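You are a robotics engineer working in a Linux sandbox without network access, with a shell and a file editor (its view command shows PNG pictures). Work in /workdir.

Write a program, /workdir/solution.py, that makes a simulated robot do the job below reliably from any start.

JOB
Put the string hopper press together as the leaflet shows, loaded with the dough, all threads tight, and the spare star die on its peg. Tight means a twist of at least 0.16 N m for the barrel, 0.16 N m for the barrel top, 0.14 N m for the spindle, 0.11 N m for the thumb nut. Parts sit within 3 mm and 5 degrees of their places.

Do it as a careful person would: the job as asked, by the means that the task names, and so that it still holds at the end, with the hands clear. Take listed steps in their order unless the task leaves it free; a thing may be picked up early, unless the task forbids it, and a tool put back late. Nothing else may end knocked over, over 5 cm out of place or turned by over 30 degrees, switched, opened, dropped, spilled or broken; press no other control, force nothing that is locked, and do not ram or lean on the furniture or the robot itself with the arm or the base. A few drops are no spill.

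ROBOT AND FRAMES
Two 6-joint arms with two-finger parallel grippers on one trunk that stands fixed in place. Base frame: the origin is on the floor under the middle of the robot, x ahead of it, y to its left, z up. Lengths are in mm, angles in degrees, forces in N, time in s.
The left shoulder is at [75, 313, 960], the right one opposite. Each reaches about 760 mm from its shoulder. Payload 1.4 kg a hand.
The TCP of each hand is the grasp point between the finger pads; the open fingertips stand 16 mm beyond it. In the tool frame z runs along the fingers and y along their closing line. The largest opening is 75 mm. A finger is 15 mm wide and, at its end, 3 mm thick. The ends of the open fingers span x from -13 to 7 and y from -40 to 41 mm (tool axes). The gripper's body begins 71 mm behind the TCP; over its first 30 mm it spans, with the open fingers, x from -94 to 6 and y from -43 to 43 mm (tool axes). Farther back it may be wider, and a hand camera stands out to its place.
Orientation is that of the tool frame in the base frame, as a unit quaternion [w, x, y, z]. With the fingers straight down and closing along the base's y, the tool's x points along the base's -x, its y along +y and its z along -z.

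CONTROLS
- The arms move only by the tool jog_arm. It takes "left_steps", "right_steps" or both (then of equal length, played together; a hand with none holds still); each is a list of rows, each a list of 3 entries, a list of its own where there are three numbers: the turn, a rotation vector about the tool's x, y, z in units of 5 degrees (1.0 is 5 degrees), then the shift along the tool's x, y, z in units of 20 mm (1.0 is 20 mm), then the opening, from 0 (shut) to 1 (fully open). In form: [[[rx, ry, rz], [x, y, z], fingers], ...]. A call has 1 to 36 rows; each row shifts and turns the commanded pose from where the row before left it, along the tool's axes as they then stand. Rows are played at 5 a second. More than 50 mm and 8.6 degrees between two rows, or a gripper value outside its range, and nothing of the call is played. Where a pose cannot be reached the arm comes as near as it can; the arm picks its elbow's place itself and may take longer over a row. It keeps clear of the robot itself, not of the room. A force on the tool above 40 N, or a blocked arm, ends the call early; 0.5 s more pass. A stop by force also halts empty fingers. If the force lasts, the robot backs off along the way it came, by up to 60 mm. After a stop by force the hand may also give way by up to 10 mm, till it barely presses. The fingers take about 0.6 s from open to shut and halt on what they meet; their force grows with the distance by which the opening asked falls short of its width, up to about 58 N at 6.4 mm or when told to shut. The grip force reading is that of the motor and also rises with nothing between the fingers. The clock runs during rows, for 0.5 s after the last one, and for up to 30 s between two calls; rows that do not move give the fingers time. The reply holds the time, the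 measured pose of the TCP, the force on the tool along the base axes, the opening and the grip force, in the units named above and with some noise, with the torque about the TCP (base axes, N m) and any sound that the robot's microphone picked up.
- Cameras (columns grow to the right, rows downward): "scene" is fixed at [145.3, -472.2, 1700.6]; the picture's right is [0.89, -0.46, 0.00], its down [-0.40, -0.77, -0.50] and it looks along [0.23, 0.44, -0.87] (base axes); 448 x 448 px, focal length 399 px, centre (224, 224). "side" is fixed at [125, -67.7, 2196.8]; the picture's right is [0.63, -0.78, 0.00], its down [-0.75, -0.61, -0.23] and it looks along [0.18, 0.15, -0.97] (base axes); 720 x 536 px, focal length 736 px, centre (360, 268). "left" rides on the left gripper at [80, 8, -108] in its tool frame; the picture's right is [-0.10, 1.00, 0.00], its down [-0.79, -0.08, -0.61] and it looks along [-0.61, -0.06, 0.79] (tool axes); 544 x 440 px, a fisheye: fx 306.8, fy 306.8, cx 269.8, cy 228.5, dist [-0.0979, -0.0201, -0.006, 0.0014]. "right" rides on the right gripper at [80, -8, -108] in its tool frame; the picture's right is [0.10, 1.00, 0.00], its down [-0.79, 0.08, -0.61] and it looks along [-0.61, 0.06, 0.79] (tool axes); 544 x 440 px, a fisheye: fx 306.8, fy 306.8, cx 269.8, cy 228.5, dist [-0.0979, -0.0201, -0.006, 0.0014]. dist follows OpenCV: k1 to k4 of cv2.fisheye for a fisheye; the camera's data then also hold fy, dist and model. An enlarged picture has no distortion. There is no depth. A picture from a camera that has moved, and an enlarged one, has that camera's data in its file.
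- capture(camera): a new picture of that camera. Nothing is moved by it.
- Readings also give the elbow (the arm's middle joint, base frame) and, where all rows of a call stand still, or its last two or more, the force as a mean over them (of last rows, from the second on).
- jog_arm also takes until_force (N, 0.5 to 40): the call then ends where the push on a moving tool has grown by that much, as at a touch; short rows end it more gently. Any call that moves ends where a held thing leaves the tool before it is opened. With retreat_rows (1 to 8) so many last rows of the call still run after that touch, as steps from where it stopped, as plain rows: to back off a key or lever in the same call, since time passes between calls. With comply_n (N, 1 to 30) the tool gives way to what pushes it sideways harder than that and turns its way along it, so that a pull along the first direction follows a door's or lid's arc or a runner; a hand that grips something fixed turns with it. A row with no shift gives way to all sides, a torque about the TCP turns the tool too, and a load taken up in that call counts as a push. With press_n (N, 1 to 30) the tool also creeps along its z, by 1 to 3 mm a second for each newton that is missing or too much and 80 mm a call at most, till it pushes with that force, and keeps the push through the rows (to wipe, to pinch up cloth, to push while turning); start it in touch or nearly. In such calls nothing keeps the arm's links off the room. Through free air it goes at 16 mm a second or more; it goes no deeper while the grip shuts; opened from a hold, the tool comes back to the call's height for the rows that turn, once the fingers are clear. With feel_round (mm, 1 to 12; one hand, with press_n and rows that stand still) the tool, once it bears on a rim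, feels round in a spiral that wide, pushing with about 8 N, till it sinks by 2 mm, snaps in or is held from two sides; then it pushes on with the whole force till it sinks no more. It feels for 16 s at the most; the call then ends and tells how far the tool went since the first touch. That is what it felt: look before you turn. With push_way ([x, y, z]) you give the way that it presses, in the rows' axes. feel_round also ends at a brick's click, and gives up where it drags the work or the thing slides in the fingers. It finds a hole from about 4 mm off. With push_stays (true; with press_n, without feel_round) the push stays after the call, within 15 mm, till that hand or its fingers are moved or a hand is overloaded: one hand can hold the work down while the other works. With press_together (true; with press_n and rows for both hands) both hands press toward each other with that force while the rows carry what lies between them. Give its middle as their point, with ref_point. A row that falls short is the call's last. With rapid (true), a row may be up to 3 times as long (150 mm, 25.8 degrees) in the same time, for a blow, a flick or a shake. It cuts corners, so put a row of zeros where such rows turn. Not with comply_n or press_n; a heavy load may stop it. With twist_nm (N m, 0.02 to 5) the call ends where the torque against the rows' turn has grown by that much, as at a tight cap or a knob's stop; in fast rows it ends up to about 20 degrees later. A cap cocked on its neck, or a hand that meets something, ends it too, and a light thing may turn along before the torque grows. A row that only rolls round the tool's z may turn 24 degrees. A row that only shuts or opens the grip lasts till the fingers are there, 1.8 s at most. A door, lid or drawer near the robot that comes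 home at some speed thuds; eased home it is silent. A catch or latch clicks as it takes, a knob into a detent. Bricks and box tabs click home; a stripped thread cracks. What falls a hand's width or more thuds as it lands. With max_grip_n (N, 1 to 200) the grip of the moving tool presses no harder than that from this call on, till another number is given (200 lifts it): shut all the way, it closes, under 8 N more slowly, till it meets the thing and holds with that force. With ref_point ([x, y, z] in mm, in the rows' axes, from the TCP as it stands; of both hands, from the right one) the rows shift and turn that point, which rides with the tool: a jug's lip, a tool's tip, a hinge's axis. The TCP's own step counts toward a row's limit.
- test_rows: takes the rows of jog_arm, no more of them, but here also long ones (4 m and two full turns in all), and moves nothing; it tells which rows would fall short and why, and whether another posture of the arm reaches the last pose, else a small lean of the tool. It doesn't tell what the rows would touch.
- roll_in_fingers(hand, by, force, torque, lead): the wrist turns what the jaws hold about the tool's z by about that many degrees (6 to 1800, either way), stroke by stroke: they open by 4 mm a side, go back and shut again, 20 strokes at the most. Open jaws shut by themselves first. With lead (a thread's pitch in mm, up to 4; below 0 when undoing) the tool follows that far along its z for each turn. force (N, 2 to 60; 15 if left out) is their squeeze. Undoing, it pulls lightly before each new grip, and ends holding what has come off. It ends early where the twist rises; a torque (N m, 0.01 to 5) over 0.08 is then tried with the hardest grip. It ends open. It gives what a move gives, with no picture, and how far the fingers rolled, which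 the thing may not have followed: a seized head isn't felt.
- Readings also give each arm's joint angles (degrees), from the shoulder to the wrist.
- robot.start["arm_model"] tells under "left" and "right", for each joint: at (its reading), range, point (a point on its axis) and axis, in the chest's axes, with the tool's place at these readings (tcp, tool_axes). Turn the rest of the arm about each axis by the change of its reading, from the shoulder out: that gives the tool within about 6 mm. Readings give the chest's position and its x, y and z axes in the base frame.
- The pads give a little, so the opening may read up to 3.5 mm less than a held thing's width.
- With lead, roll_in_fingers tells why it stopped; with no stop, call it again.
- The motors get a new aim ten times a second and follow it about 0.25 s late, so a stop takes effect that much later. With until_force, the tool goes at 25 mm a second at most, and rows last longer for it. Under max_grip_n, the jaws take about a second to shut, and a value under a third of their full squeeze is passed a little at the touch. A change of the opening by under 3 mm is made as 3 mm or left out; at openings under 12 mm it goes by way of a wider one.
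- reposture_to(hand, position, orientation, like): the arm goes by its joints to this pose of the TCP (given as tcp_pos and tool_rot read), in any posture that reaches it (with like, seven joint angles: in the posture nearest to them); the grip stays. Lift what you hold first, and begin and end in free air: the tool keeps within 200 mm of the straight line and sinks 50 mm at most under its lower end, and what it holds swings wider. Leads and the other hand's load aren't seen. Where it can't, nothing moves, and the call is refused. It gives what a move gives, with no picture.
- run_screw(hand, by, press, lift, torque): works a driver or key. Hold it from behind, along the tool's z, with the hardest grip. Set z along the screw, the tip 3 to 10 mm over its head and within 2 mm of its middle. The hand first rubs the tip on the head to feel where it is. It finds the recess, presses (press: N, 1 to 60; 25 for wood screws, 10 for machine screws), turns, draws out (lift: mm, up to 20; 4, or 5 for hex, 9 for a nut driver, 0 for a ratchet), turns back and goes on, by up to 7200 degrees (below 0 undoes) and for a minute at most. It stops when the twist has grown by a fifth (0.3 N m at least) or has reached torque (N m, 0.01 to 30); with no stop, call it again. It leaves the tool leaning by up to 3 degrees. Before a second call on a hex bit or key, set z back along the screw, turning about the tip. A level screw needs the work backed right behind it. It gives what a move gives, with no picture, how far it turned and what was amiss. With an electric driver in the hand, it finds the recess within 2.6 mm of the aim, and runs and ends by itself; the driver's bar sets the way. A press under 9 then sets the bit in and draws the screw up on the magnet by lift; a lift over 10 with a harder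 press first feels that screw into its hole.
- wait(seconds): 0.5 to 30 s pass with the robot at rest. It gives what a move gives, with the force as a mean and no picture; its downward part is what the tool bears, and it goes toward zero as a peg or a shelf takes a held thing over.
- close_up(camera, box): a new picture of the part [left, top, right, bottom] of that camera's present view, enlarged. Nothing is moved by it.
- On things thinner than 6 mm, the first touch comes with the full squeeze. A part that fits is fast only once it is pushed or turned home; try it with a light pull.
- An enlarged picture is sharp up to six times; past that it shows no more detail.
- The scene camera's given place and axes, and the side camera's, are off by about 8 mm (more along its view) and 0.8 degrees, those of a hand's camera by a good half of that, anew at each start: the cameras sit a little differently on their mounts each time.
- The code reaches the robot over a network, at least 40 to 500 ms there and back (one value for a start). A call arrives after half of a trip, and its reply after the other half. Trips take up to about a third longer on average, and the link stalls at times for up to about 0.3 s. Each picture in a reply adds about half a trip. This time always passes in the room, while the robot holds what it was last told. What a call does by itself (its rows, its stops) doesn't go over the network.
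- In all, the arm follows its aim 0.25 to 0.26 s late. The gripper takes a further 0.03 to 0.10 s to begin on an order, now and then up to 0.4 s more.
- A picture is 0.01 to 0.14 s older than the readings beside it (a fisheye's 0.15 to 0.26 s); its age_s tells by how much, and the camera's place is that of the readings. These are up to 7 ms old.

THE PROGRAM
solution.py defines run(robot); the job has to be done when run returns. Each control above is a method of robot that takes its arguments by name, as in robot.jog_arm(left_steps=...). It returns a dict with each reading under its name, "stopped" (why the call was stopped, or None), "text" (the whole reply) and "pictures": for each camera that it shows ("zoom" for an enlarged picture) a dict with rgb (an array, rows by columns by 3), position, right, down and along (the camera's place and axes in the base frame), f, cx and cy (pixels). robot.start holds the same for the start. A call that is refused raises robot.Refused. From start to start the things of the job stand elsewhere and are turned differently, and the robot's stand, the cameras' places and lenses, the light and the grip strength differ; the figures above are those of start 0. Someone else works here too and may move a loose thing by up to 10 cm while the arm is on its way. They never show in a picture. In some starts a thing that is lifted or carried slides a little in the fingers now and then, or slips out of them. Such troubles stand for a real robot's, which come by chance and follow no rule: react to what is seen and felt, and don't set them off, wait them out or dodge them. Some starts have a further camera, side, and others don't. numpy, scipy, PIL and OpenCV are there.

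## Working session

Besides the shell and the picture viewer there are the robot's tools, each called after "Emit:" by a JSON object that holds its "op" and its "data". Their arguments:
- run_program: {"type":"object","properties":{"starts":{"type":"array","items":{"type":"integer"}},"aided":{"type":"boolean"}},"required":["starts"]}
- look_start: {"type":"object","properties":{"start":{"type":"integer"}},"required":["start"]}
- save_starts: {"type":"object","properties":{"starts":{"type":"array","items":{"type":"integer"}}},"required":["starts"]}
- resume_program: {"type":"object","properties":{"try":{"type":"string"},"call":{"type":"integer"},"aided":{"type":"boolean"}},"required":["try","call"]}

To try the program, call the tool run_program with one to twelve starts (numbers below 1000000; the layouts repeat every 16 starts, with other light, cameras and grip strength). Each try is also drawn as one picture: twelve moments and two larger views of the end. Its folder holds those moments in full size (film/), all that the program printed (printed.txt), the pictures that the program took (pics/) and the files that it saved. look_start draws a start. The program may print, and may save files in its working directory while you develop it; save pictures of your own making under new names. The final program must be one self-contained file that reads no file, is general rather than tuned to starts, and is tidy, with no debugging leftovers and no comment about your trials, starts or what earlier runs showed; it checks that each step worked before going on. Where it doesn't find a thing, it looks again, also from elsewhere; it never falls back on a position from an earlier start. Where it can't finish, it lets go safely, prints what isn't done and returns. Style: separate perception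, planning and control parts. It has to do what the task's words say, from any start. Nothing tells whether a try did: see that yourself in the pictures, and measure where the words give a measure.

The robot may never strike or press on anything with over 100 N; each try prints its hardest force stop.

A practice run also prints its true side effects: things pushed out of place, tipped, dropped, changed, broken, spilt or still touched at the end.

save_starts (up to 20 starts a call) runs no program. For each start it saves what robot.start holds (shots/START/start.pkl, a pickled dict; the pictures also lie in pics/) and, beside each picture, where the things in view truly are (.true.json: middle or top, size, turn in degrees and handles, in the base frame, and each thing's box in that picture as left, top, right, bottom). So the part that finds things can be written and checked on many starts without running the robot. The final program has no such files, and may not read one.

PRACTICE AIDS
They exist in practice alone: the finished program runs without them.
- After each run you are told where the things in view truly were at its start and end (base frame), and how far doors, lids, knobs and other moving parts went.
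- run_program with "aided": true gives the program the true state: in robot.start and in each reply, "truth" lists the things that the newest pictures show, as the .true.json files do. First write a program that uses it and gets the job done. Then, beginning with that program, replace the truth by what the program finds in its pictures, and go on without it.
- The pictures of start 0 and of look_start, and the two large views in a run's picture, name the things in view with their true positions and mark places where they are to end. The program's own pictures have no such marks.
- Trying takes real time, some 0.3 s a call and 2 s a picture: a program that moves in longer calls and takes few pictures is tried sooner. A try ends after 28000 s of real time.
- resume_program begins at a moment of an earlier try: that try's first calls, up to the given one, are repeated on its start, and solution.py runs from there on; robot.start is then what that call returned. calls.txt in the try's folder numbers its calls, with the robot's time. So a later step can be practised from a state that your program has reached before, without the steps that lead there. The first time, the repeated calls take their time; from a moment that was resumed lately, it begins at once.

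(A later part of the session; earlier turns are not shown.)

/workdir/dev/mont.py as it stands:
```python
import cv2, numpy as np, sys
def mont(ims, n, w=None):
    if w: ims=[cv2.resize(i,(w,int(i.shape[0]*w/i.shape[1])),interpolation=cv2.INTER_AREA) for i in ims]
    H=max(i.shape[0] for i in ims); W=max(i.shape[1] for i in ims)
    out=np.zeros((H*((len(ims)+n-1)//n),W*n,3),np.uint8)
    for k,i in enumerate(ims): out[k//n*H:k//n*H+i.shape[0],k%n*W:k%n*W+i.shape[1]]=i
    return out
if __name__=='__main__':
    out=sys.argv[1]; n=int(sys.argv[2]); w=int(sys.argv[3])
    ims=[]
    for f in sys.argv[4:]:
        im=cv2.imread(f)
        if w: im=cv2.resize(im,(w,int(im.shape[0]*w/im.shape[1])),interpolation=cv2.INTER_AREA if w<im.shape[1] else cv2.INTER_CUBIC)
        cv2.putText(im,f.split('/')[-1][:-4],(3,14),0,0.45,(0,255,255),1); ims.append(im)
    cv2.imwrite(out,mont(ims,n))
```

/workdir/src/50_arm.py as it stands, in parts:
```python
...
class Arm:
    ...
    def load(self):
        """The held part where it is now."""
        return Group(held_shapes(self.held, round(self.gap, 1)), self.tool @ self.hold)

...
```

```bash
cd /workdir; grep -E '^\[(53[4-9]|5[4-9][0-9]|60[0-2])\]' runs/092_start175/dev.log | sed -E 's/lag.*gap/gap/; s/ sd .*//' | cut -c1-150 | grep -v "TEXT reposture" ; ls runs/092_start175/v05[3-9]*; python3 dev/mont.py /tmp/m.jpg 3 640 $(ls runs/092_start175/v05[3-9]*.jpg | tail -9)
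```

```text
[534] r follow<slide t1068 tip [368.5  -8.6 980.4] gap 38.2 0.1 f [-1.7 -1.8 -3.5] m [0.07, -0.03, -0.03]
[534] WATCH screw_home spindle est z 162.0 off [0. 0.] z 162 yaw 32 tilt 0 stand [393.   2.] 4 
[534] WATCH fit spindle est z 162.0 off [0. 0.] z 162 yaw 32 tilt 0 stand [393.   2.] 4 
[534] CHECKPOINT cp0534_fit_spindle 534 real 1738s
[535] r relax<travel t1069 tip [368.6  -8.5 980.2] gap 38.2 0.0 f [ 0.   0.5 -0.6] m [-0.01, -0.03, -0.02]
[536] r follow<travel t1078 tip [ 400.8 -221.4  755.1] gap 43.2 0.1 f [0.5 0.6 2.9] m [-0.08, 0.03, -0.01]
[537] fit fit_in_depth sup 0.11 d [11.97  7.89  6.17  2.58 -0.05 -5.54]
[537] fit fit_in_depth sup 0.09 d [12.19  8.11  6.13  2.49  0.38 -5.22]
[537] fit fit_in_depth sup 0.11 d [12.12  7.83  6.2   2.61 -0.1  -5.37]
[537] fit fit_in_depth sup 0.11 d [12.1   7.64  6.24  2.64 -0.06 -5.37]
[537] fit fit_in_depth sup 0.12 d [12.09  7.61  6.27  2.65 -0.18 -5.41]
[537] fit fit_in_depth sup 0.12 d [11.77  7.95  5.81  2.73 -0.73 -5.72]
[537] fit fit_in_depth sup 0.10 d [13.37  8.06  5.78  2.64 -0.18 -3.98]
[537] fit fit_in_depth sup 0.12 d [11.74  7.96  5.83  2.72 -0.68 -5.76]
[537] fit fit_in_depth sup 0.12 d [11.74  8.06  5.81  2.73 -0.95 -5.75]
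[537] fit fit_in_depth sup 0.12 d [11.74  8.02  5.83  2.74 -0.97 -5.75]
[538] fit fit_in_depth sup 0.29 d [-29.98  50.96  17.98  -0.29  -0.25   2.11]
[538] fit fit_in_depth sup 0.25 d [ 51.73 -47.19  -9.55   0.46   0.63  -4.  ]
[538] fit fit_in_depth sup 0.23 d [33.92 42.07 15.61 -1.18  0.02 -1.17]
[538] fit fit_in_depth sup 0.68 d [ 56.97 -58.57  12.24   0.78   0.26  -3.28]
[538] fit fit_in_depth sup 0.18 d [33.32 36.74 15.82  0.64 -0.1  -2.29]
[538] fit fit_in_depth sup 0.35 d [-29.    50.26  20.59  -1.94   0.66   3.24]
[538] fit fit_in_depth sup 0.26 d [ 47.75 -49.23  -7.76   0.05  -0.33   1.21]
[538] fit fit_in_depth sup 0.18 d [-27.64  34.72  19.72  -0.49  -0.13   1.55]
[538] fit fit_in_depth sup 0.43 d [ 56.11 -55.18   5.94  -1.42   0.51   2.58]
[538] fit fit_in_depth sup 0.25 d [33.14 36.24 16.24 -0.06 -0.4  -2.3 ]
[539] r settle<take t1082 tip [ 423.8 -248.8  761.9] gap 43.2 0.1 f [-5.   0.5  1.1] m [-0.02, -0.06, -0.03]
[540] r settle<take t1083 tip [ 442.9 -269.   766.6] gap 43.2 0.1 f [-5.7  0.4  0.9] m [-0.01, -0.05, -0.07]
[541] r settle<take t1084 tip [ 458.3 -281.7  768.7] gap 43.2 0.1 f [-6.2  1.3  1.2] m [-0.07, -0.03, -0.03]
[542] r relax<settle t1085 tip [ 459.  -281.3  769.6] gap 43.2 0.1 f [-0.3  0.2  0.1] m [0.01, 0.02, 0.01]
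[543] r follow<slide t1087 tip [ 457.3 -280.5  745.1] gap 43.2 0.0 f [-0.7 -0.3  5.9] m [-0.02, 0.05, 0.03]
[544] r settle<take t1088 tip [ 457.3 -280.7  744.7] gap 43.2 0.0 f [-9.6  0.4  5.5] m [0.01, -0.12, 0.04]
[545] r settle<take t1089 tip [ 457.3 -280.5  744.8] gap 43.2 0.0 f [-5.   0.   5.8] m [-0.02, -0.02, 0.0]
[546] r settle<take t1090 tip [ 457.4 -280.1  744.7] gap 43.2 0.1 f [-4.   0.5  6.3] m [0.0, 0.01, 0.04]
[547] r settle<take t1092 tip [ 457.4 -280.   744.1] gap 43.2 0.1 f [-4.2  0.   7. ] m [-0.02, -0.01, 0.03]
[548] r settle<take t1093 tip [ 457.4 -280.1  743.9] gap 42.9 0.1 f [-4.2 -1.1  8.4] m [0.02, -0.03, 0.06]
[549] r settle<take t1094 tip [ 457.4 -280.1  743.8] gap 42.9 0.1 f [-4.8 -0.9  8.6] m [0.03, -0.06, 0.06]
[550] r settle<take t1095 tip [ 457.5 -280.1  743.6] gap 42.9 0.1 f [-3.9  0.9  9.4] m [0.0, 0.04, 0.02]
[551] r settle<take t1096 tip [ 457.2 -279.9  743.3] gap 42.9 0.0 f [-4.  -0.8 10.3] m [0.02, -0.03, 0.02]
[552] r relax<settle t1097 tip [ 457.3 -280.   745.8] gap 43.2 0.1 f [ 1.8 -0.6  1.5] m [0.05, -0.05, -0.01]
[553] fit fit_in_depth sup 0.44 d [ 5.56 -2.08 -2.33 -1.82 -0.28 -0.35]
[553] fit fit_in_depth sup 0.43 d [ 5.58 -2.22 -2.23 -1.95 -0.37 -0.39]
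[553] fit fit_in_depth sup 0.43 d [ 5.57 -2.22 -2.23 -1.95 -0.32 -0.38]
[553] fit fit_in_depth sup 0.44 d [ 5.54 -2.2  -2.24 -1.93 -0.29 -0.35]
[553] fit fit_in_depth sup 0.22 d [ 1.83 -3.31 -1.29 -2.91  0.53  0.57]
[553] fit fit_in_depth sup 0.37 d [ 5.53 -1.28 -2.54 -1.11 -0.91 -0.39]
[553] fit fit_in_depth sup 0.37 d [ 5.53 -1.28 -2.53 -1.12 -0.89 -0.39]
[553] fit fit_in_depth sup 0.36 d [ 4.12  0.28  0.51  1.75 -2.7   1.  ]
[553] fit fit_in_depth sup 0.33 d [ 5.45 -3.02 -1.63  0.34 -0.94 -0.28]
[553] fit fit_in_depth sup 0.37 d [ 5.53 -1.29 -2.52 -1.11 -0.89 -0.39]
[553] TROUBLE take cross handle the cross handle is not as it was ([477.0, -268.0, 731.0], [724.0, 739.0], -90.0, 0)
[553] TROUBLE fit cross handle the cross handle is not as it was ([477.0, -268.0, 731.0], [724.0, 739.0], -90.0, 0)
[554] r relax<step_back t1104 tip [ 457.3 -280.2  745.7] gap 43.2 0.0 f [-1.8 -0.3  1.2] m [0.02, -0.05, 0.06]
[555] r set_gap<step_back t1106 tip [ 452.4 -280.1  746. ] gap 53.0 0.0 f [-2.5 -0.3  2.1] m [0.02, -0.02, -0.01]
[556] r follow<slide t1108 tip [ 453.6 -290.2  768.1] gap 53.0 0.1 f [-1.   0.7 -3. ] m [-0.03, -0.06, -0.04]
[556] WATCH step_back None  None 
[557] r relax<travel t1109 tip [ 453.9 -289.5  767.5] gap 53.0 0.2 f [-2.6  0.1  0.5] m [0.03, 0.02, 0.01]
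[558] r follow<travel t1114 tip [ 495.  -242.8  961.4] gap 74.9 0.1 f [-10.6  -2.4  -5.5] m [0.05, -0.33, 0.1]
[559] CLAIMS thumb nut 0.84(18) cross handle 0.82(88)
[559] WATCH locate cross handle  off [  84. -270.] z 4 yaw -94 tilt 0 stand [393.   2.] 4 
[560] r relax<travel t1117 tip [ 497.1 -242.8  962.4] gap 43.9 0.2 f [-5.3 -0.7 -2.4] m [0.03, -0.17, 0.0]
[561] r follow<travel t1122 tip [ 396.2 -222.5  754.8] gap 43.9 0.0 f [ 3.5  0.6 -1.6] m [0.03, 0.05, 0.04]
[562] fit fit_in_depth sup 0.04 d [13.35 -2.51  2.99 -0.93  0.34  3.76]
[562] fit fit_in_depth sup 0.05 d [13.32 -2.89  3.21 -1.12  0.52  3.76]
[562] fit fit_in_depth sup 0.00 d [ 0.  0.  0.  0.  0. -0.]
[562] fit fit_in_depth sup 0.05 d [13.32 -2.88  3.22 -1.15  0.53  3.72]
[562] fit fit_in_depth sup 0.00 d [ 0.  0.  0. -0. -0.  0.]
[562] fit fit_in_depth sup 0.06 d [ 8.23  0.56  1.43 -1.28 -0.05  9.05]
[562] fit fit_in_depth sup 0.05 d [ 14.29 -11.81   6.7   -0.02  -0.56   3.31]
[562] fit fit_in_depth sup 0.04 d [11.33  1.62  0.95 -0.65 -0.38  5.45]
[562] fit fit_in_depth sup 0.05 d [ 14.3  -11.82   6.71  -0.02  -0.46   3.45]
[562] fit fit_in_depth sup 0.00 d [ 0.  0.  0. -0. -0. -0.]
[563] fit fit_in_depth sup 0.38 d [ 54.62 -17.97  22.94   0.98  -1.39   0.04]
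[563] fit fit_in_depth sup 0.44 d [ 54.78 -20.22  11.45   0.21  -0.12   1.33]
[563] fit fit_in_depth sup 0.78 d [ 58.24 -42.89   4.91   0.47   0.32  -2.09]
[563] fit fit_in_depth sup 0.36 d [38.34 25.09 63.2  -0.21 -0.62  0.18]
[563] fit fit_in_depth sup 0.46 d [ 34.72 -26.59  14.53  -1.33  -0.66   5.14]
[563] fit fit_in_depth sup 0.43 d [49.4  -9.68 16.24  0.53  0.71 -1.07]
[563] fit fit_in_depth sup 0.43 d [42.66 11.07 25.34 -0.1  -0.05 -0.25]
[563] fit fit_in_depth sup 0.67 d [ 50.97 -30.52  13.59   0.96   0.18  -2.05]
[563] fit fit_in_depth sup 0.41 d [40.63 13.42 65.91  0.82 -0.16  1.56]
[563] fit fit_in_depth sup 0.43 d [ 35.03 -29.07   9.9   -0.96  -1.2    5.73]
[564] r settle<take t1126 tip [ 426.5 -244.2  759.3] gap 43.9 0.2 f [-4.7 -0.7  1. ] m [0.05, -0.07, 0.01]
[565] r settle<take t1127 tip [ 450.2 -258.1  760.9] gap 43.9 0.1 f [-5.5 -1.3  1.3] m [0.02, -0.1, -0.01]
[566] r settle<take t1128 tip [ 459.8 -265.3  761.1] gap 43.9 0.0 f [-5.1 -0.4  0.3] m [-0.03, -0.07, -0.06]
[567] r relax<settle t1129 tip [ 460.2 -265.   761.8] gap 43.9 0.1 f [-1.6 -0.7 -0.1] m [0.01, -0.03, 0.02]
[568] r follow<slide t1132 tip [ 459.8 -263.9  745.8] gap 43.9 0.1 f [-2.6 -0.4  9.1] m [0.07, 0.13, 0.04]
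[569] r settle<take t1133 tip [ 459.8 -263.9  745.5] gap 43.7 0.1 f [-4.9 -1.1  9.4] m [0.07, 0.01, 0.0]
[570] r settle<take t1134 tip [ 459.9 -264.   745.3] gap 43.7 0.1 f [-1.1  1.  11.8] m [0.08, 0.08, -0.01]
[571] r settle<take t1135 tip [ 459.9 -264.1  745.3] gap 43.7 0.0 f [-3.3 -0.4 12.2] m [0.07, 0.02, 0.01]
[572] r settle<take t1136 tip [ 460.1 -264.1  745.2] gap 43.7 0.1 f [ 0.5  0.2 13.6] m [0.11, 0.05, 0.03]
[573] r settle<take t1137 tip [ 459.9 -264.4  744.9] gap 43.7 0.1 f [-2.1 -0.4 14.4] m [0.07, -0.04, 0.0]
[574] r settle<take t1138 tip [ 459.9 -264.6  744.6] gap 43.7 0.3 f [ 1.3  1.  15.3] m [0.08, -0.03, 0.05]
[575] r settle<take t1140 tip [ 459.7 -264.3  744.3] gap 43.7 0.0 f [-1.3  0.6 15.3] m [0.07, 0.0, 0.03]
[576] r settle<take t1141 tip [ 459.8 -264.   744.2] gap 43.7 0.0 f [-1.3  0.2 16.4] m [0.06, -0.04, 0.04]
[577] r relax<settle t1142 tip [ 459.9 -264.4  747.7] gap 43.9 0.0 f [-2.2 -1.4  2.7] m [-0.01, 0.05, 0.02]
[578] fit fit_in_depth sup 0.95 d [ 4.82 -8.56 -4.17 -0.09 -0.09 -1.58]
[578] fit fit_in_depth sup 0.42 d [ 2.8   2.13 -3.13  0.08 -0.09  0.34]
[578] fit fit_in_depth sup 0.41 d [ 2.78  2.19 -3.08  0.09 -0.1   0.35]
[578] fit fit_in_depth sup 0.42 d [ 2.8   2.17 -3.1   0.08 -0.1   0.34]
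[578] fit fit_in_depth sup 0.41 d [ 2.79  2.18 -3.1   0.08 -0.09  0.34]
[578] fit fit_in_depth sup 0.42 d [ 2.8   2.1  -3.15  0.09 -0.12  0.35]
[579] r settle<take t1144 tip [ 460.4 -265.9  745.4] gap 43.7 0.1 f [-10.5   0.1  12.4] m [-0.04, -0.16, 0.02]
[580] r settle<take t1145 tip [ 460.4 -266.5  744.6] gap 43.7 0.0 f [-8.4  1.6 15.6] m [-0.05, -0.11, 0.07]
[581] r settle<take t1146 tip [ 460.4 -266.7  744.4] gap 43.7 0.2 f [-5.1  2.8 16.7] m [-0.08, 0.02, 0.12]
[582] r settle<take t1147 tip [ 460.3 -266.8  744.2] gap 43.7 0.0 f [-7.2  2.7 16.8] m [-0.06, -0.07, 0.14]
[583] r settle<take t1148 tip [ 460.2 -267.   744.2] gap 43.7 0.1 f [-4.3  4.1 18.4] m [-0.07, -0.04, 0.13]
[584] r settle<take t1149 tip [ 460.2 -266.9  743.9] gap 43.4 0.1 f [-5.9  3.2 19.1] m [-0.03, 0.01, 0.18]
[585] r settle<take t1151 tip [ 460.4 -267.1  743.6] gap 43.4 0.0 f [-2.9  4.9 20.4] m [-0.09, 0.05, 0.15]
[586] r settle<take t1152 tip [ 460.5 -267.5  743.3] gap 43.4 0.1 f [-2.8  4.8 20.7] m [-0.12, 0.02, 0.2]
[587] r relax<settle t1153 tip [ 460.1 -265.5  747.1] gap 43.9 0.0 f [-4.6  0.2  5.9] m [0.06, -0.06, 0.06]
[588] fit fit_in_depth sup 0.96 d [ 0.13 -1.63 -0.96 -0.09  0.   -0.17]
[588] fit fit_in_depth sup 0.68 d [ 0.07 -1.25 -0.69 -0.04 -0.12 -0.17]
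[588] fit fit_in_depth sup 0.68 d [ 0.07 -1.22 -0.68 -0.05 -0.12 -0.17]
[588] fit fit_in_depth sup 0.68 d [ 0.08 -1.34 -0.74 -0.04 -0.1  -0.17]
[588] fit fit_in_depth sup 0.68 d [ 0.08 -1.33 -0.73 -0.04 -0.11 -0.17]
[588] fit fit_in_depth sup 0.68 d [ 0.07 -1.31 -0.72 -0.04 -0.11 -0.17]
[589] r settle<take t1155 tip [ 460.4 -266.9  744.9] gap 43.7 0.1 f [-3.3  3.3 15.3] m [-0.09, -0.04, 0.04]
[590] r settle<take t1156 tip [ 460.5 -266.9  744.6] gap 43.7 0.0 f [-2.   3.3 16.7] m [-0.07, 0.05, 0.06]
[591] r settle<take t1157 tip [ 460.4 -266.8  744.3] gap 43.7 0.1 f [-3.2  3.6 17.4] m [0.01, -0.01, 0.11]
[592] r settle<take t1158 tip [ 460.6 -267.2  744.1] gap 43.7 0.1 f [-1.6  4.6 19. ] m [-0.07, 0.03, 0.16]
[593] r settle<take t1159 tip [ 460.6 -267.3  743.8] gap 43.4 0.0 f [-1.8  4.8 20.1] m [-0.07, 0.01, 0.18]
[594] r settle<take t1160 tip [ 460.5 -267.6  743.3] gap 43.7 0.0 f [-2.1  5.8 19.7] m [-0.07, 0.06, 0.2]
[595] r settle<take t1162 tip [ 460.5 -267.7  743.4] gap 43.4 0.1 f [-10.    4.2  19.2] m [-0.05, -0.1, 0.13]
[596] r settle<take t1163 tip [ 460.6 -267.9  743.2] gap 43.4 0.0 f [-5.   4.6 21.5] m [-0.12, 0.03, 0.22]
[597] r relax<settle t1164 tip [ 460.3 -265.6  747. ] gap 43.7 0.1 f [1.4 0.7 7.3] m [0.08, 0.01, 0.13]
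[598] fit fit_in_depth sup 0.97 d [ 0.13 -0.14 -0.25 -0.09  0.03 -0.04]
[598] fit fit_in_depth sup 0.69 d [ 0.09 -0.05 -0.1  -0.01 -0.07 -0.04]
[598] fit fit_in_depth sup 0.68 d [ 0.09 -0.05 -0.1  -0.   -0.07 -0.04]
[598] fit fit_in_depth sup 0.69 d [ 0.09 -0.04 -0.1  -0.01 -0.08 -0.04]
[598] fit fit_in_depth sup 0.69 d [ 0.09 -0.04 -0.1  -0.01 -0.08 -0.04]
[598] fit fit_in_depth sup 0.68 d [ 0.09 -0.05 -0.1  -0.   -0.07 -0.04]
[599] r set_gap<close t1167 tip [ 460.8 -266.9  742.5] gap 12.7 0.0 f [-0.4  0.5  4. ] m [0.01, 0.09, 0.02]
[599] TROUBLE take cross handle the fingers did not close on the cross handle ([478.0, -268.0, 731.0], [724.0, 739.0], -90.0, 0)
[599] TROUBLE fit cross handle the fingers did not close on the cross handle ([478.0, -268.0, 731.0], [724.0, 739.0], -90.0, 0)
[600] r relax<step_back t1168 tip [ 458.3 -267.2  737.2] gap 12.7 0.1 f [-4.2 -0.6  3.2] m [0.05, 0.01, 0.0]
[601] r set_gap<step_back t1169 tip [ 458.8 -267.7  737.1] gap 22.6 0.0 f [0.8 0.4 1.8] m [0.0, 0.06, 0.05]
[602] r follow<slide t1172 tip [ 455.  -261.8  753.8] gap 22.6 0.1 f [-0.6 -0.9 -3. ] m [0.06, -0.05, 0.06]
[602] WATCH step_back None  None 
runs/092_start175/v0532.jpg
runs/092_start175/v0533.jpg
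runs/092_start175/v0537.jpg
runs/092_start175/v0538.jpg
runs/092_start175/v0553.jpg
runs/092_start175/v0562.jpg
runs/092_start175/v0563.jpg
runs/092_start175/v0578.jpg
runs/092_start175/v0588.jpg
runs/092_start175/v0598.jpg
```

View /tmp/m.jpg

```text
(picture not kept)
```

```bash
cd /workdir; cat src/32_search.py; grep -n "def waiting" -A8 src/*.py; grep -n "def fit_in_depth" -A22 src/30_fit.py
```

```text
# ======================================================================
# Perception: searching a picture for a part
# ======================================================================

WORK_AREA = ((120.0, 800.0), (-560.0, 640.0))       # what the arms can reach of the table
CLOSE = 1.6     # pixels for a millimetre, from which a part's edges alone tell what it is
SURE = 0.5      # the score over which a sighting needs no other to bear it out


def in_work_area(point):
    return all(low < value < high for value, (low, high) in zip(point, WORK_AREA))


def waiting(kind, frame):
    """The part as it waits to be taken."""
    holder = () if has_fallen(frame) else kind.holder
    return Group([*kind.shapes, Group(holder, blank=True)], frame)


def match_colour(view, kind, body, reach=0):
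    """Slides the part's silhouette by up to reach pixels to where its colour fills it and ends.

    Returns a score of at most 1, and the shift.
    """
    patch = () if has_fallen(body.pose) else kind.patch
    shape = view.silhouette(Group(patch or kind.shapes, body.pose))
    left, top, width, height = cv2.boundingRect(shape)
    rim = max(2, int(0.12 * np.sqrt(shape.sum())))
    if not 12 < shape.sum() < 0.5 * shape.size:
        return 0.0, np.zeros(2)
    pad = rim + reach

    def window(image, margin):
        image = cv2.copyMakeBorder(image, pad, pad, pad, pad, cv2.BORDER_CONSTANT, value=0)
        return image[top + pad - margin:top + pad + height + margin,
                     left + pad - margin:left + pad + width + margin].astype(np.float32)

    inner = window(shape, rim)
    brush = cv2.getStructuringElement(cv2.MORPH_ELLIPSE, (2 * rim + 1, 2 * rim + 1))
    outer = cv2.dilate(inner, brush) - inner
    seen = window(1 - view.blind, pad)
    colour = window(view.colour(*kind.colours), pad) * seen
    filled, spilt = (cv2.matchTemplate(colour, mask, cv2.TM_CCORR) / np.maximum(
        cv2.matchTemplate(seen, mask, cv2.TM_CCORR), 0.75 * mask.sum()) for mask in (inner, outer))
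    _, score, _, place = cv2.minMaxLoc(filled - spilt)
    return score, np.array(place, float) - reach


def colour_candidates(view, kind, table, lean=0):
    """Poses at which patches of the part's colour could be the part, the likeliest first."""
    mask = (view.colour(kind.colours[0]) * (1 - view.blind) > 0.5).astype(np.uint8)
    mask = cv2.morphologyEx(mask, cv2.MORPH_CLOSE, np.ones((3, 3)))
    _, _, stats, middles = cv2.connectedComponentsWithStats(mask)
    lying, found = pose(turn=(0, lean, 0)), []
    share = 0.2 if kind.name == STAND.name else 0.5 if lean else 0.7
    core = apply(lying, UP * kind.height * share)       # where the patch's middle lies on it
    level = table + core[2] + (TRAY_FLOOR - footing(kind, lying)[2] if lean else kind.rest)
    period = 360 if lean % 180 else kind.period
    for (_, _, width, height, area), middle in zip(stats[1:], middles[1:]):
        spot = view.on_level(middle, level)[0]
        size = view.scale(spot) * kind.radius
        largest = 3 * size + 60 * view.scale(spot)
        if not in_work_area(spot) or not 0.1 * size < np.sqrt(area) < largest:
            continue
        tried = []
        for yaw in np.arange(0, period, 12) if period > 90 else [0]:
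            place = spot
            for reach in (int(max(width / 2, height / 2, size)), 3, 0):
                frame = upright(*place, yaw) @ shifted(lying, -core)
                if reach:
                    score, shift = match_colour(view, kind, Group([], frame), reach)
                    place = view.on_level(view.project(place) + shift, level)[0]
                if score < 0.2:
                    break
            tried.append((score, frame))
        found += sorted(tried, key=lambda item: -item[0])[:3]
    return [frame for score, frame in sorted(found, key=lambda item: -item[0]) if score > 0.25]


def rate_sighting(view, kind, frame):
    """How well edges and colour bear out that the part is at this pose, from 0 to 1."""
    body = waiting(kind, frame)
    colour = match_colour(view, kind, body, 1)[0]
    if view.scale(body.position) > CLOSE:
        return Outline(view, body, view.screens).support() * ramp(colour, 0, 0.5)
    score = Outline(view, body, view.screens).support(1.2) * colour
    if kind.pierced is not None and not has_fallen(frame):
        middle, beside = (view.sample(view.project(apply(frame, points))).mean(1) for points in (
            [UP * kind.height], [UP * kind.height + 0.6 * kind.grip.width / 2 * heading(angle)
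                                 for angle in range(0, 360, 45)]))
        dark = ramp(np.median(beside) - middle[0], 10, 30)
        score *= 0.5 + 0.5 * (dark if kind.pierced else 1 - dark)
    return max(score, 0)


def search(view, kind, table, upset=False):
    """Poses at which a loose part may be, each after its score. If upset, it may lie anyhow."""
    found, rocking = [], 8 if upset else 0.5
    for lean in (0, *kind.leans) if upset else (0,):
        spread = (15, 15, 5, rocking, rocking, 10 if lean or kind.period > 90 else 0.01)
        frames = colour_candidates(view, kind, table, lean)[:4]
        if lean % 180:      # its colour hardly tells which way round a lying part is
            frames += [turned(frame, UP * 180, footing(kind, frame)) for frame in frames[:2]]
        for frame in frames:
            reach = 20 if view.scale(frame[:3, 3]) > CLOSE else 5
            frame = fit_edges(view, waiting(kind, frame), spread, reach=reach).pose
            found.append((rate_sighting(view, kind, frame) * (0.92 if lean else 1), frame))
    return found


def search_stand(view, kind, table):
    """The score and the pose of the likeliest stand, with the camera's pose known only roughly.

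    Its plate is first laid on the outline of the red patch, and then tried both ways round.
    """
    spread, patch, best = (25, 25, 22, 3.5, 3.5, 10), view.stencil(*kind.colours), (0.0, None)
    half_turn = turned(np.eye(4), UP * 180, np.array([PLATE[0], 0, 0]))
    for frame in colour_candidates(view, kind, table)[:6]:
        plate = Group([kind.shapes[0], Group(kind.shapes[1:], blank=True)], frame)
        for flip in (np.eye(4), half_turn):
            plate.pose = frame = frame @ flip
            for _ in range(2):
                frame = fit_edges(patch, plate, spread, reach=20, start=frame).pose
            seen = fit_edges(view, waiting(kind, plate.pose), spread, reach=10, start=frame).pose
            best = max(best, (rate_sighting(view, kind, seen), seen), key=lambda item: item[0])
            if best[0] > 0.65:
                return best
    return best


@dataclass(eq=False)
class Sighting:
    """A place where a part seems to be."""

    kind: Kind
    pose: np.ndarray
    score: float = 1.0

    @property
    def middle(self):
        return apply(self.pose, UP * self.kind.height / 2)

    def repeats(self, other):
        return self.kind is other.kind and norm(self.middle - other.middle) < 20

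    def covers(self, point):
        return waiting(self.kind, self.pose).distance([point])[0] < 5

    def excludes(self, other):
        """Whether the two cannot both be right."""
        room = max(25, 0.75 * (min(self.kind.radius, 31) + min(other.kind.radius, 31)))
        return (self.kind is other.kind or norm((self.middle - other.middle)[:2]) < room
                or self.covers(other.middle) or other.covers(self.middle))


def best_reading(sightings):
    """The sightings that go together and are the surest as a whole."""
    if not sightings:
        return []
    one = np.eye(len(sightings))
    rivals = [one[i] + one[j] for i, a in enumerate(sightings) for j, b in enumerate(sightings[:i])
              if a.excludes(b)]
    chosen = milp([-sighting.score ** 3 for sighting in sightings], integrality=1,
                  constraints=LinearConstraint([*one, *rivals], ub=1)).x
    return [sighting for sighting, share in zip(sightings, chosen) if share > 0.5]
src/32_search.py:16:def waiting(kind, frame):
src/32_search.py-17-    """The part as it waits to be taken."""
src/32_search.py-18-    holder = () if has_fallen(frame) else kind.holder
src/32_search.py-19-    return Group([*kind.shapes, Group(holder, blank=True)], frame)
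src/32_search.py-20-
src/32_search.py-21-
src/32_search.py-22-def match_colour(view, kind, body, reach=0):
src/32_search.py-23-    """Slides the part's silhouette by up to reach pixels to where its colour fills it and ends.
src/32_search.py-24-
266:def fit_in_depth(view, expected, spread, obstacles, slide, enough):
267-    """Like fit_edges, but from nearer and farther starts too, till the support is enough."""
268-    sight, best = unit(expected.position - view.eye), None
269-    for share in (0, -0.5, 0.5, -1, 1):
270-        start = shifted(expected.pose, share * slide * sight)
271-        seen = fit_edges(view, expected, spread, obstacles, slide, 20, start)
272-        best = seen if best is None or seen.support > best.support else best
273-        if best.support > enough:
274-            break
275-    return best
```

```bash
cd /workdir; ls runs/092_start175/pics | sed -n '1,400p' | awk -F_ '$1>=555 && $1<=565' | tr '\n' ' '; ls runs/092_start175/pics | wc -l; ls runs/092_start175/pics | head -12 | tr '\n' ' '; sed -n 1,25p src/00_head.py
```

```text
294
000_left.json 000_left.png 000_right.json 000_right.png 000_scene.json 000_scene.png 000_side.json 000_side.png 006_zoom.json 006_zoom.png 007_right.json 007_right.png """Puts the string hopper press together as its leaflet shows.

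Lengths are in mm, angles in degrees, forces in N. Poses are 4 x 4 matrices; a twist is a
shift followed by a rotation vector, both along the base axes.
"""

from contextlib import suppress
from copy import copy
from dataclasses import dataclass, replace
from functools import cache, cached_property
from itertools import product

import cv2
import numpy as np
from scipy.optimize import LinearConstraint, milp
from scipy.spatial import ConvexHull, QhullError
from scipy.spatial.transform import Rotation


class Trouble(Exception):
    """A step did not work out."""


# What the calculations raise if a picture or a reading makes no sense.
MISREADINGS = (ValueError, QhullError, cv2.error)
```

```bash
cd /workdir; f=$(ls shots/*/pics/*scene.true.json 2>/dev/null | head -1); [ -z "$f" ] && f=$(find shots -name '*.true.json' | head -1); python3 -c "
import json;d=json.load(open('$f'))
d=d if isinstance(d,list) else d.get('things',d)
for t in d:
    if 'tray' in str(t)[:60] or 'handle' in str(t)[:60]: print(t)
" | cut -c1-400; python3 dev/mont.py /tmp/m.jpg 2 800 runs/092_start174/v0496.jpg runs/092_start174/v0502.jpg; grep -E '^\[(49[4-9]|50[0-3])\] fit' runs/092_start174/dev.log | cut -c1-100 | sort -k5 -r | head -8
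```

```text
{'name': 'cross handle', 'centre': [483.0, -152.0, 731.0], 'size': [124.0, 22.0, 15.0], 'yaw': -83.0, 'tilt': 0, 'foot_top_z': [724.0, 739.0], 'box': [268, 244, 302, 284]}
{'name': 'parts tray', 'centre': [512.0, 376.0, 727.0], 'size': [260.0, 300.0, 14.0], 'yaw': -93.0, 'tilt': 0, 'foot_top_z': [720.0, 734.0], 'box': [151, 88, 265, 171]}
{'name': 'parts tray', 'centre': [484.0, -162.0, 733.0], 'size': [260.0, 300.0, 26.0], 'yaw': -83.0, 'tilt': 0, 'foot_top_z': [720.0, 746.0], 'box': [213, 206, 363, 326]}
[502] fit fit_in_depth sup 0.93 d [-0.    1.56  7.01 -0.68 -0.73  0.87] sd [0.11 0.36 0.16 0.17 0.68
[496] fit fit_in_depth sup 0.83 d [  3.12 -69.86  -3.56  -0.09  -0.05  -1.71] sd [0.07 0.33 0.57 0.3
[496] fit fit_in_depth sup 0.72 d [  3.23 -63.78   4.7   -0.01  -0.02  -1.17] sd [0.1  0.42 0.72 0.3
[502] fit fit_in_depth sup 0.69 d [-0.14  1.96  7.04 -0.38  0.14  0.87] sd [0.1  0.35 0.17 0.18 0.93
[502] fit fit_in_depth sup 0.69 d [-0.13  1.96  7.03 -0.39  0.16  0.87] sd [0.1  0.36 0.17 0.18 0.94
[502] fit fit_in_depth sup 0.61 d [ 0.12  0.46  0.61 -3.54 -0.27  0.81] sd [0.08 0.88 0.36 0.34 0.81
[496] fit fit_in_depth sup 0.61 d [  4.99 -37.01 -21.42  -0.03  -0.    -0.63] sd [0.19 1.   1.27 0.3
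[502] fit fit_in_depth sup 0.58 d [ 0.02 -6.65  2.57  0.6  -0.1   1.07] sd [0.08 0.67 0.36 0.4  0.78
```

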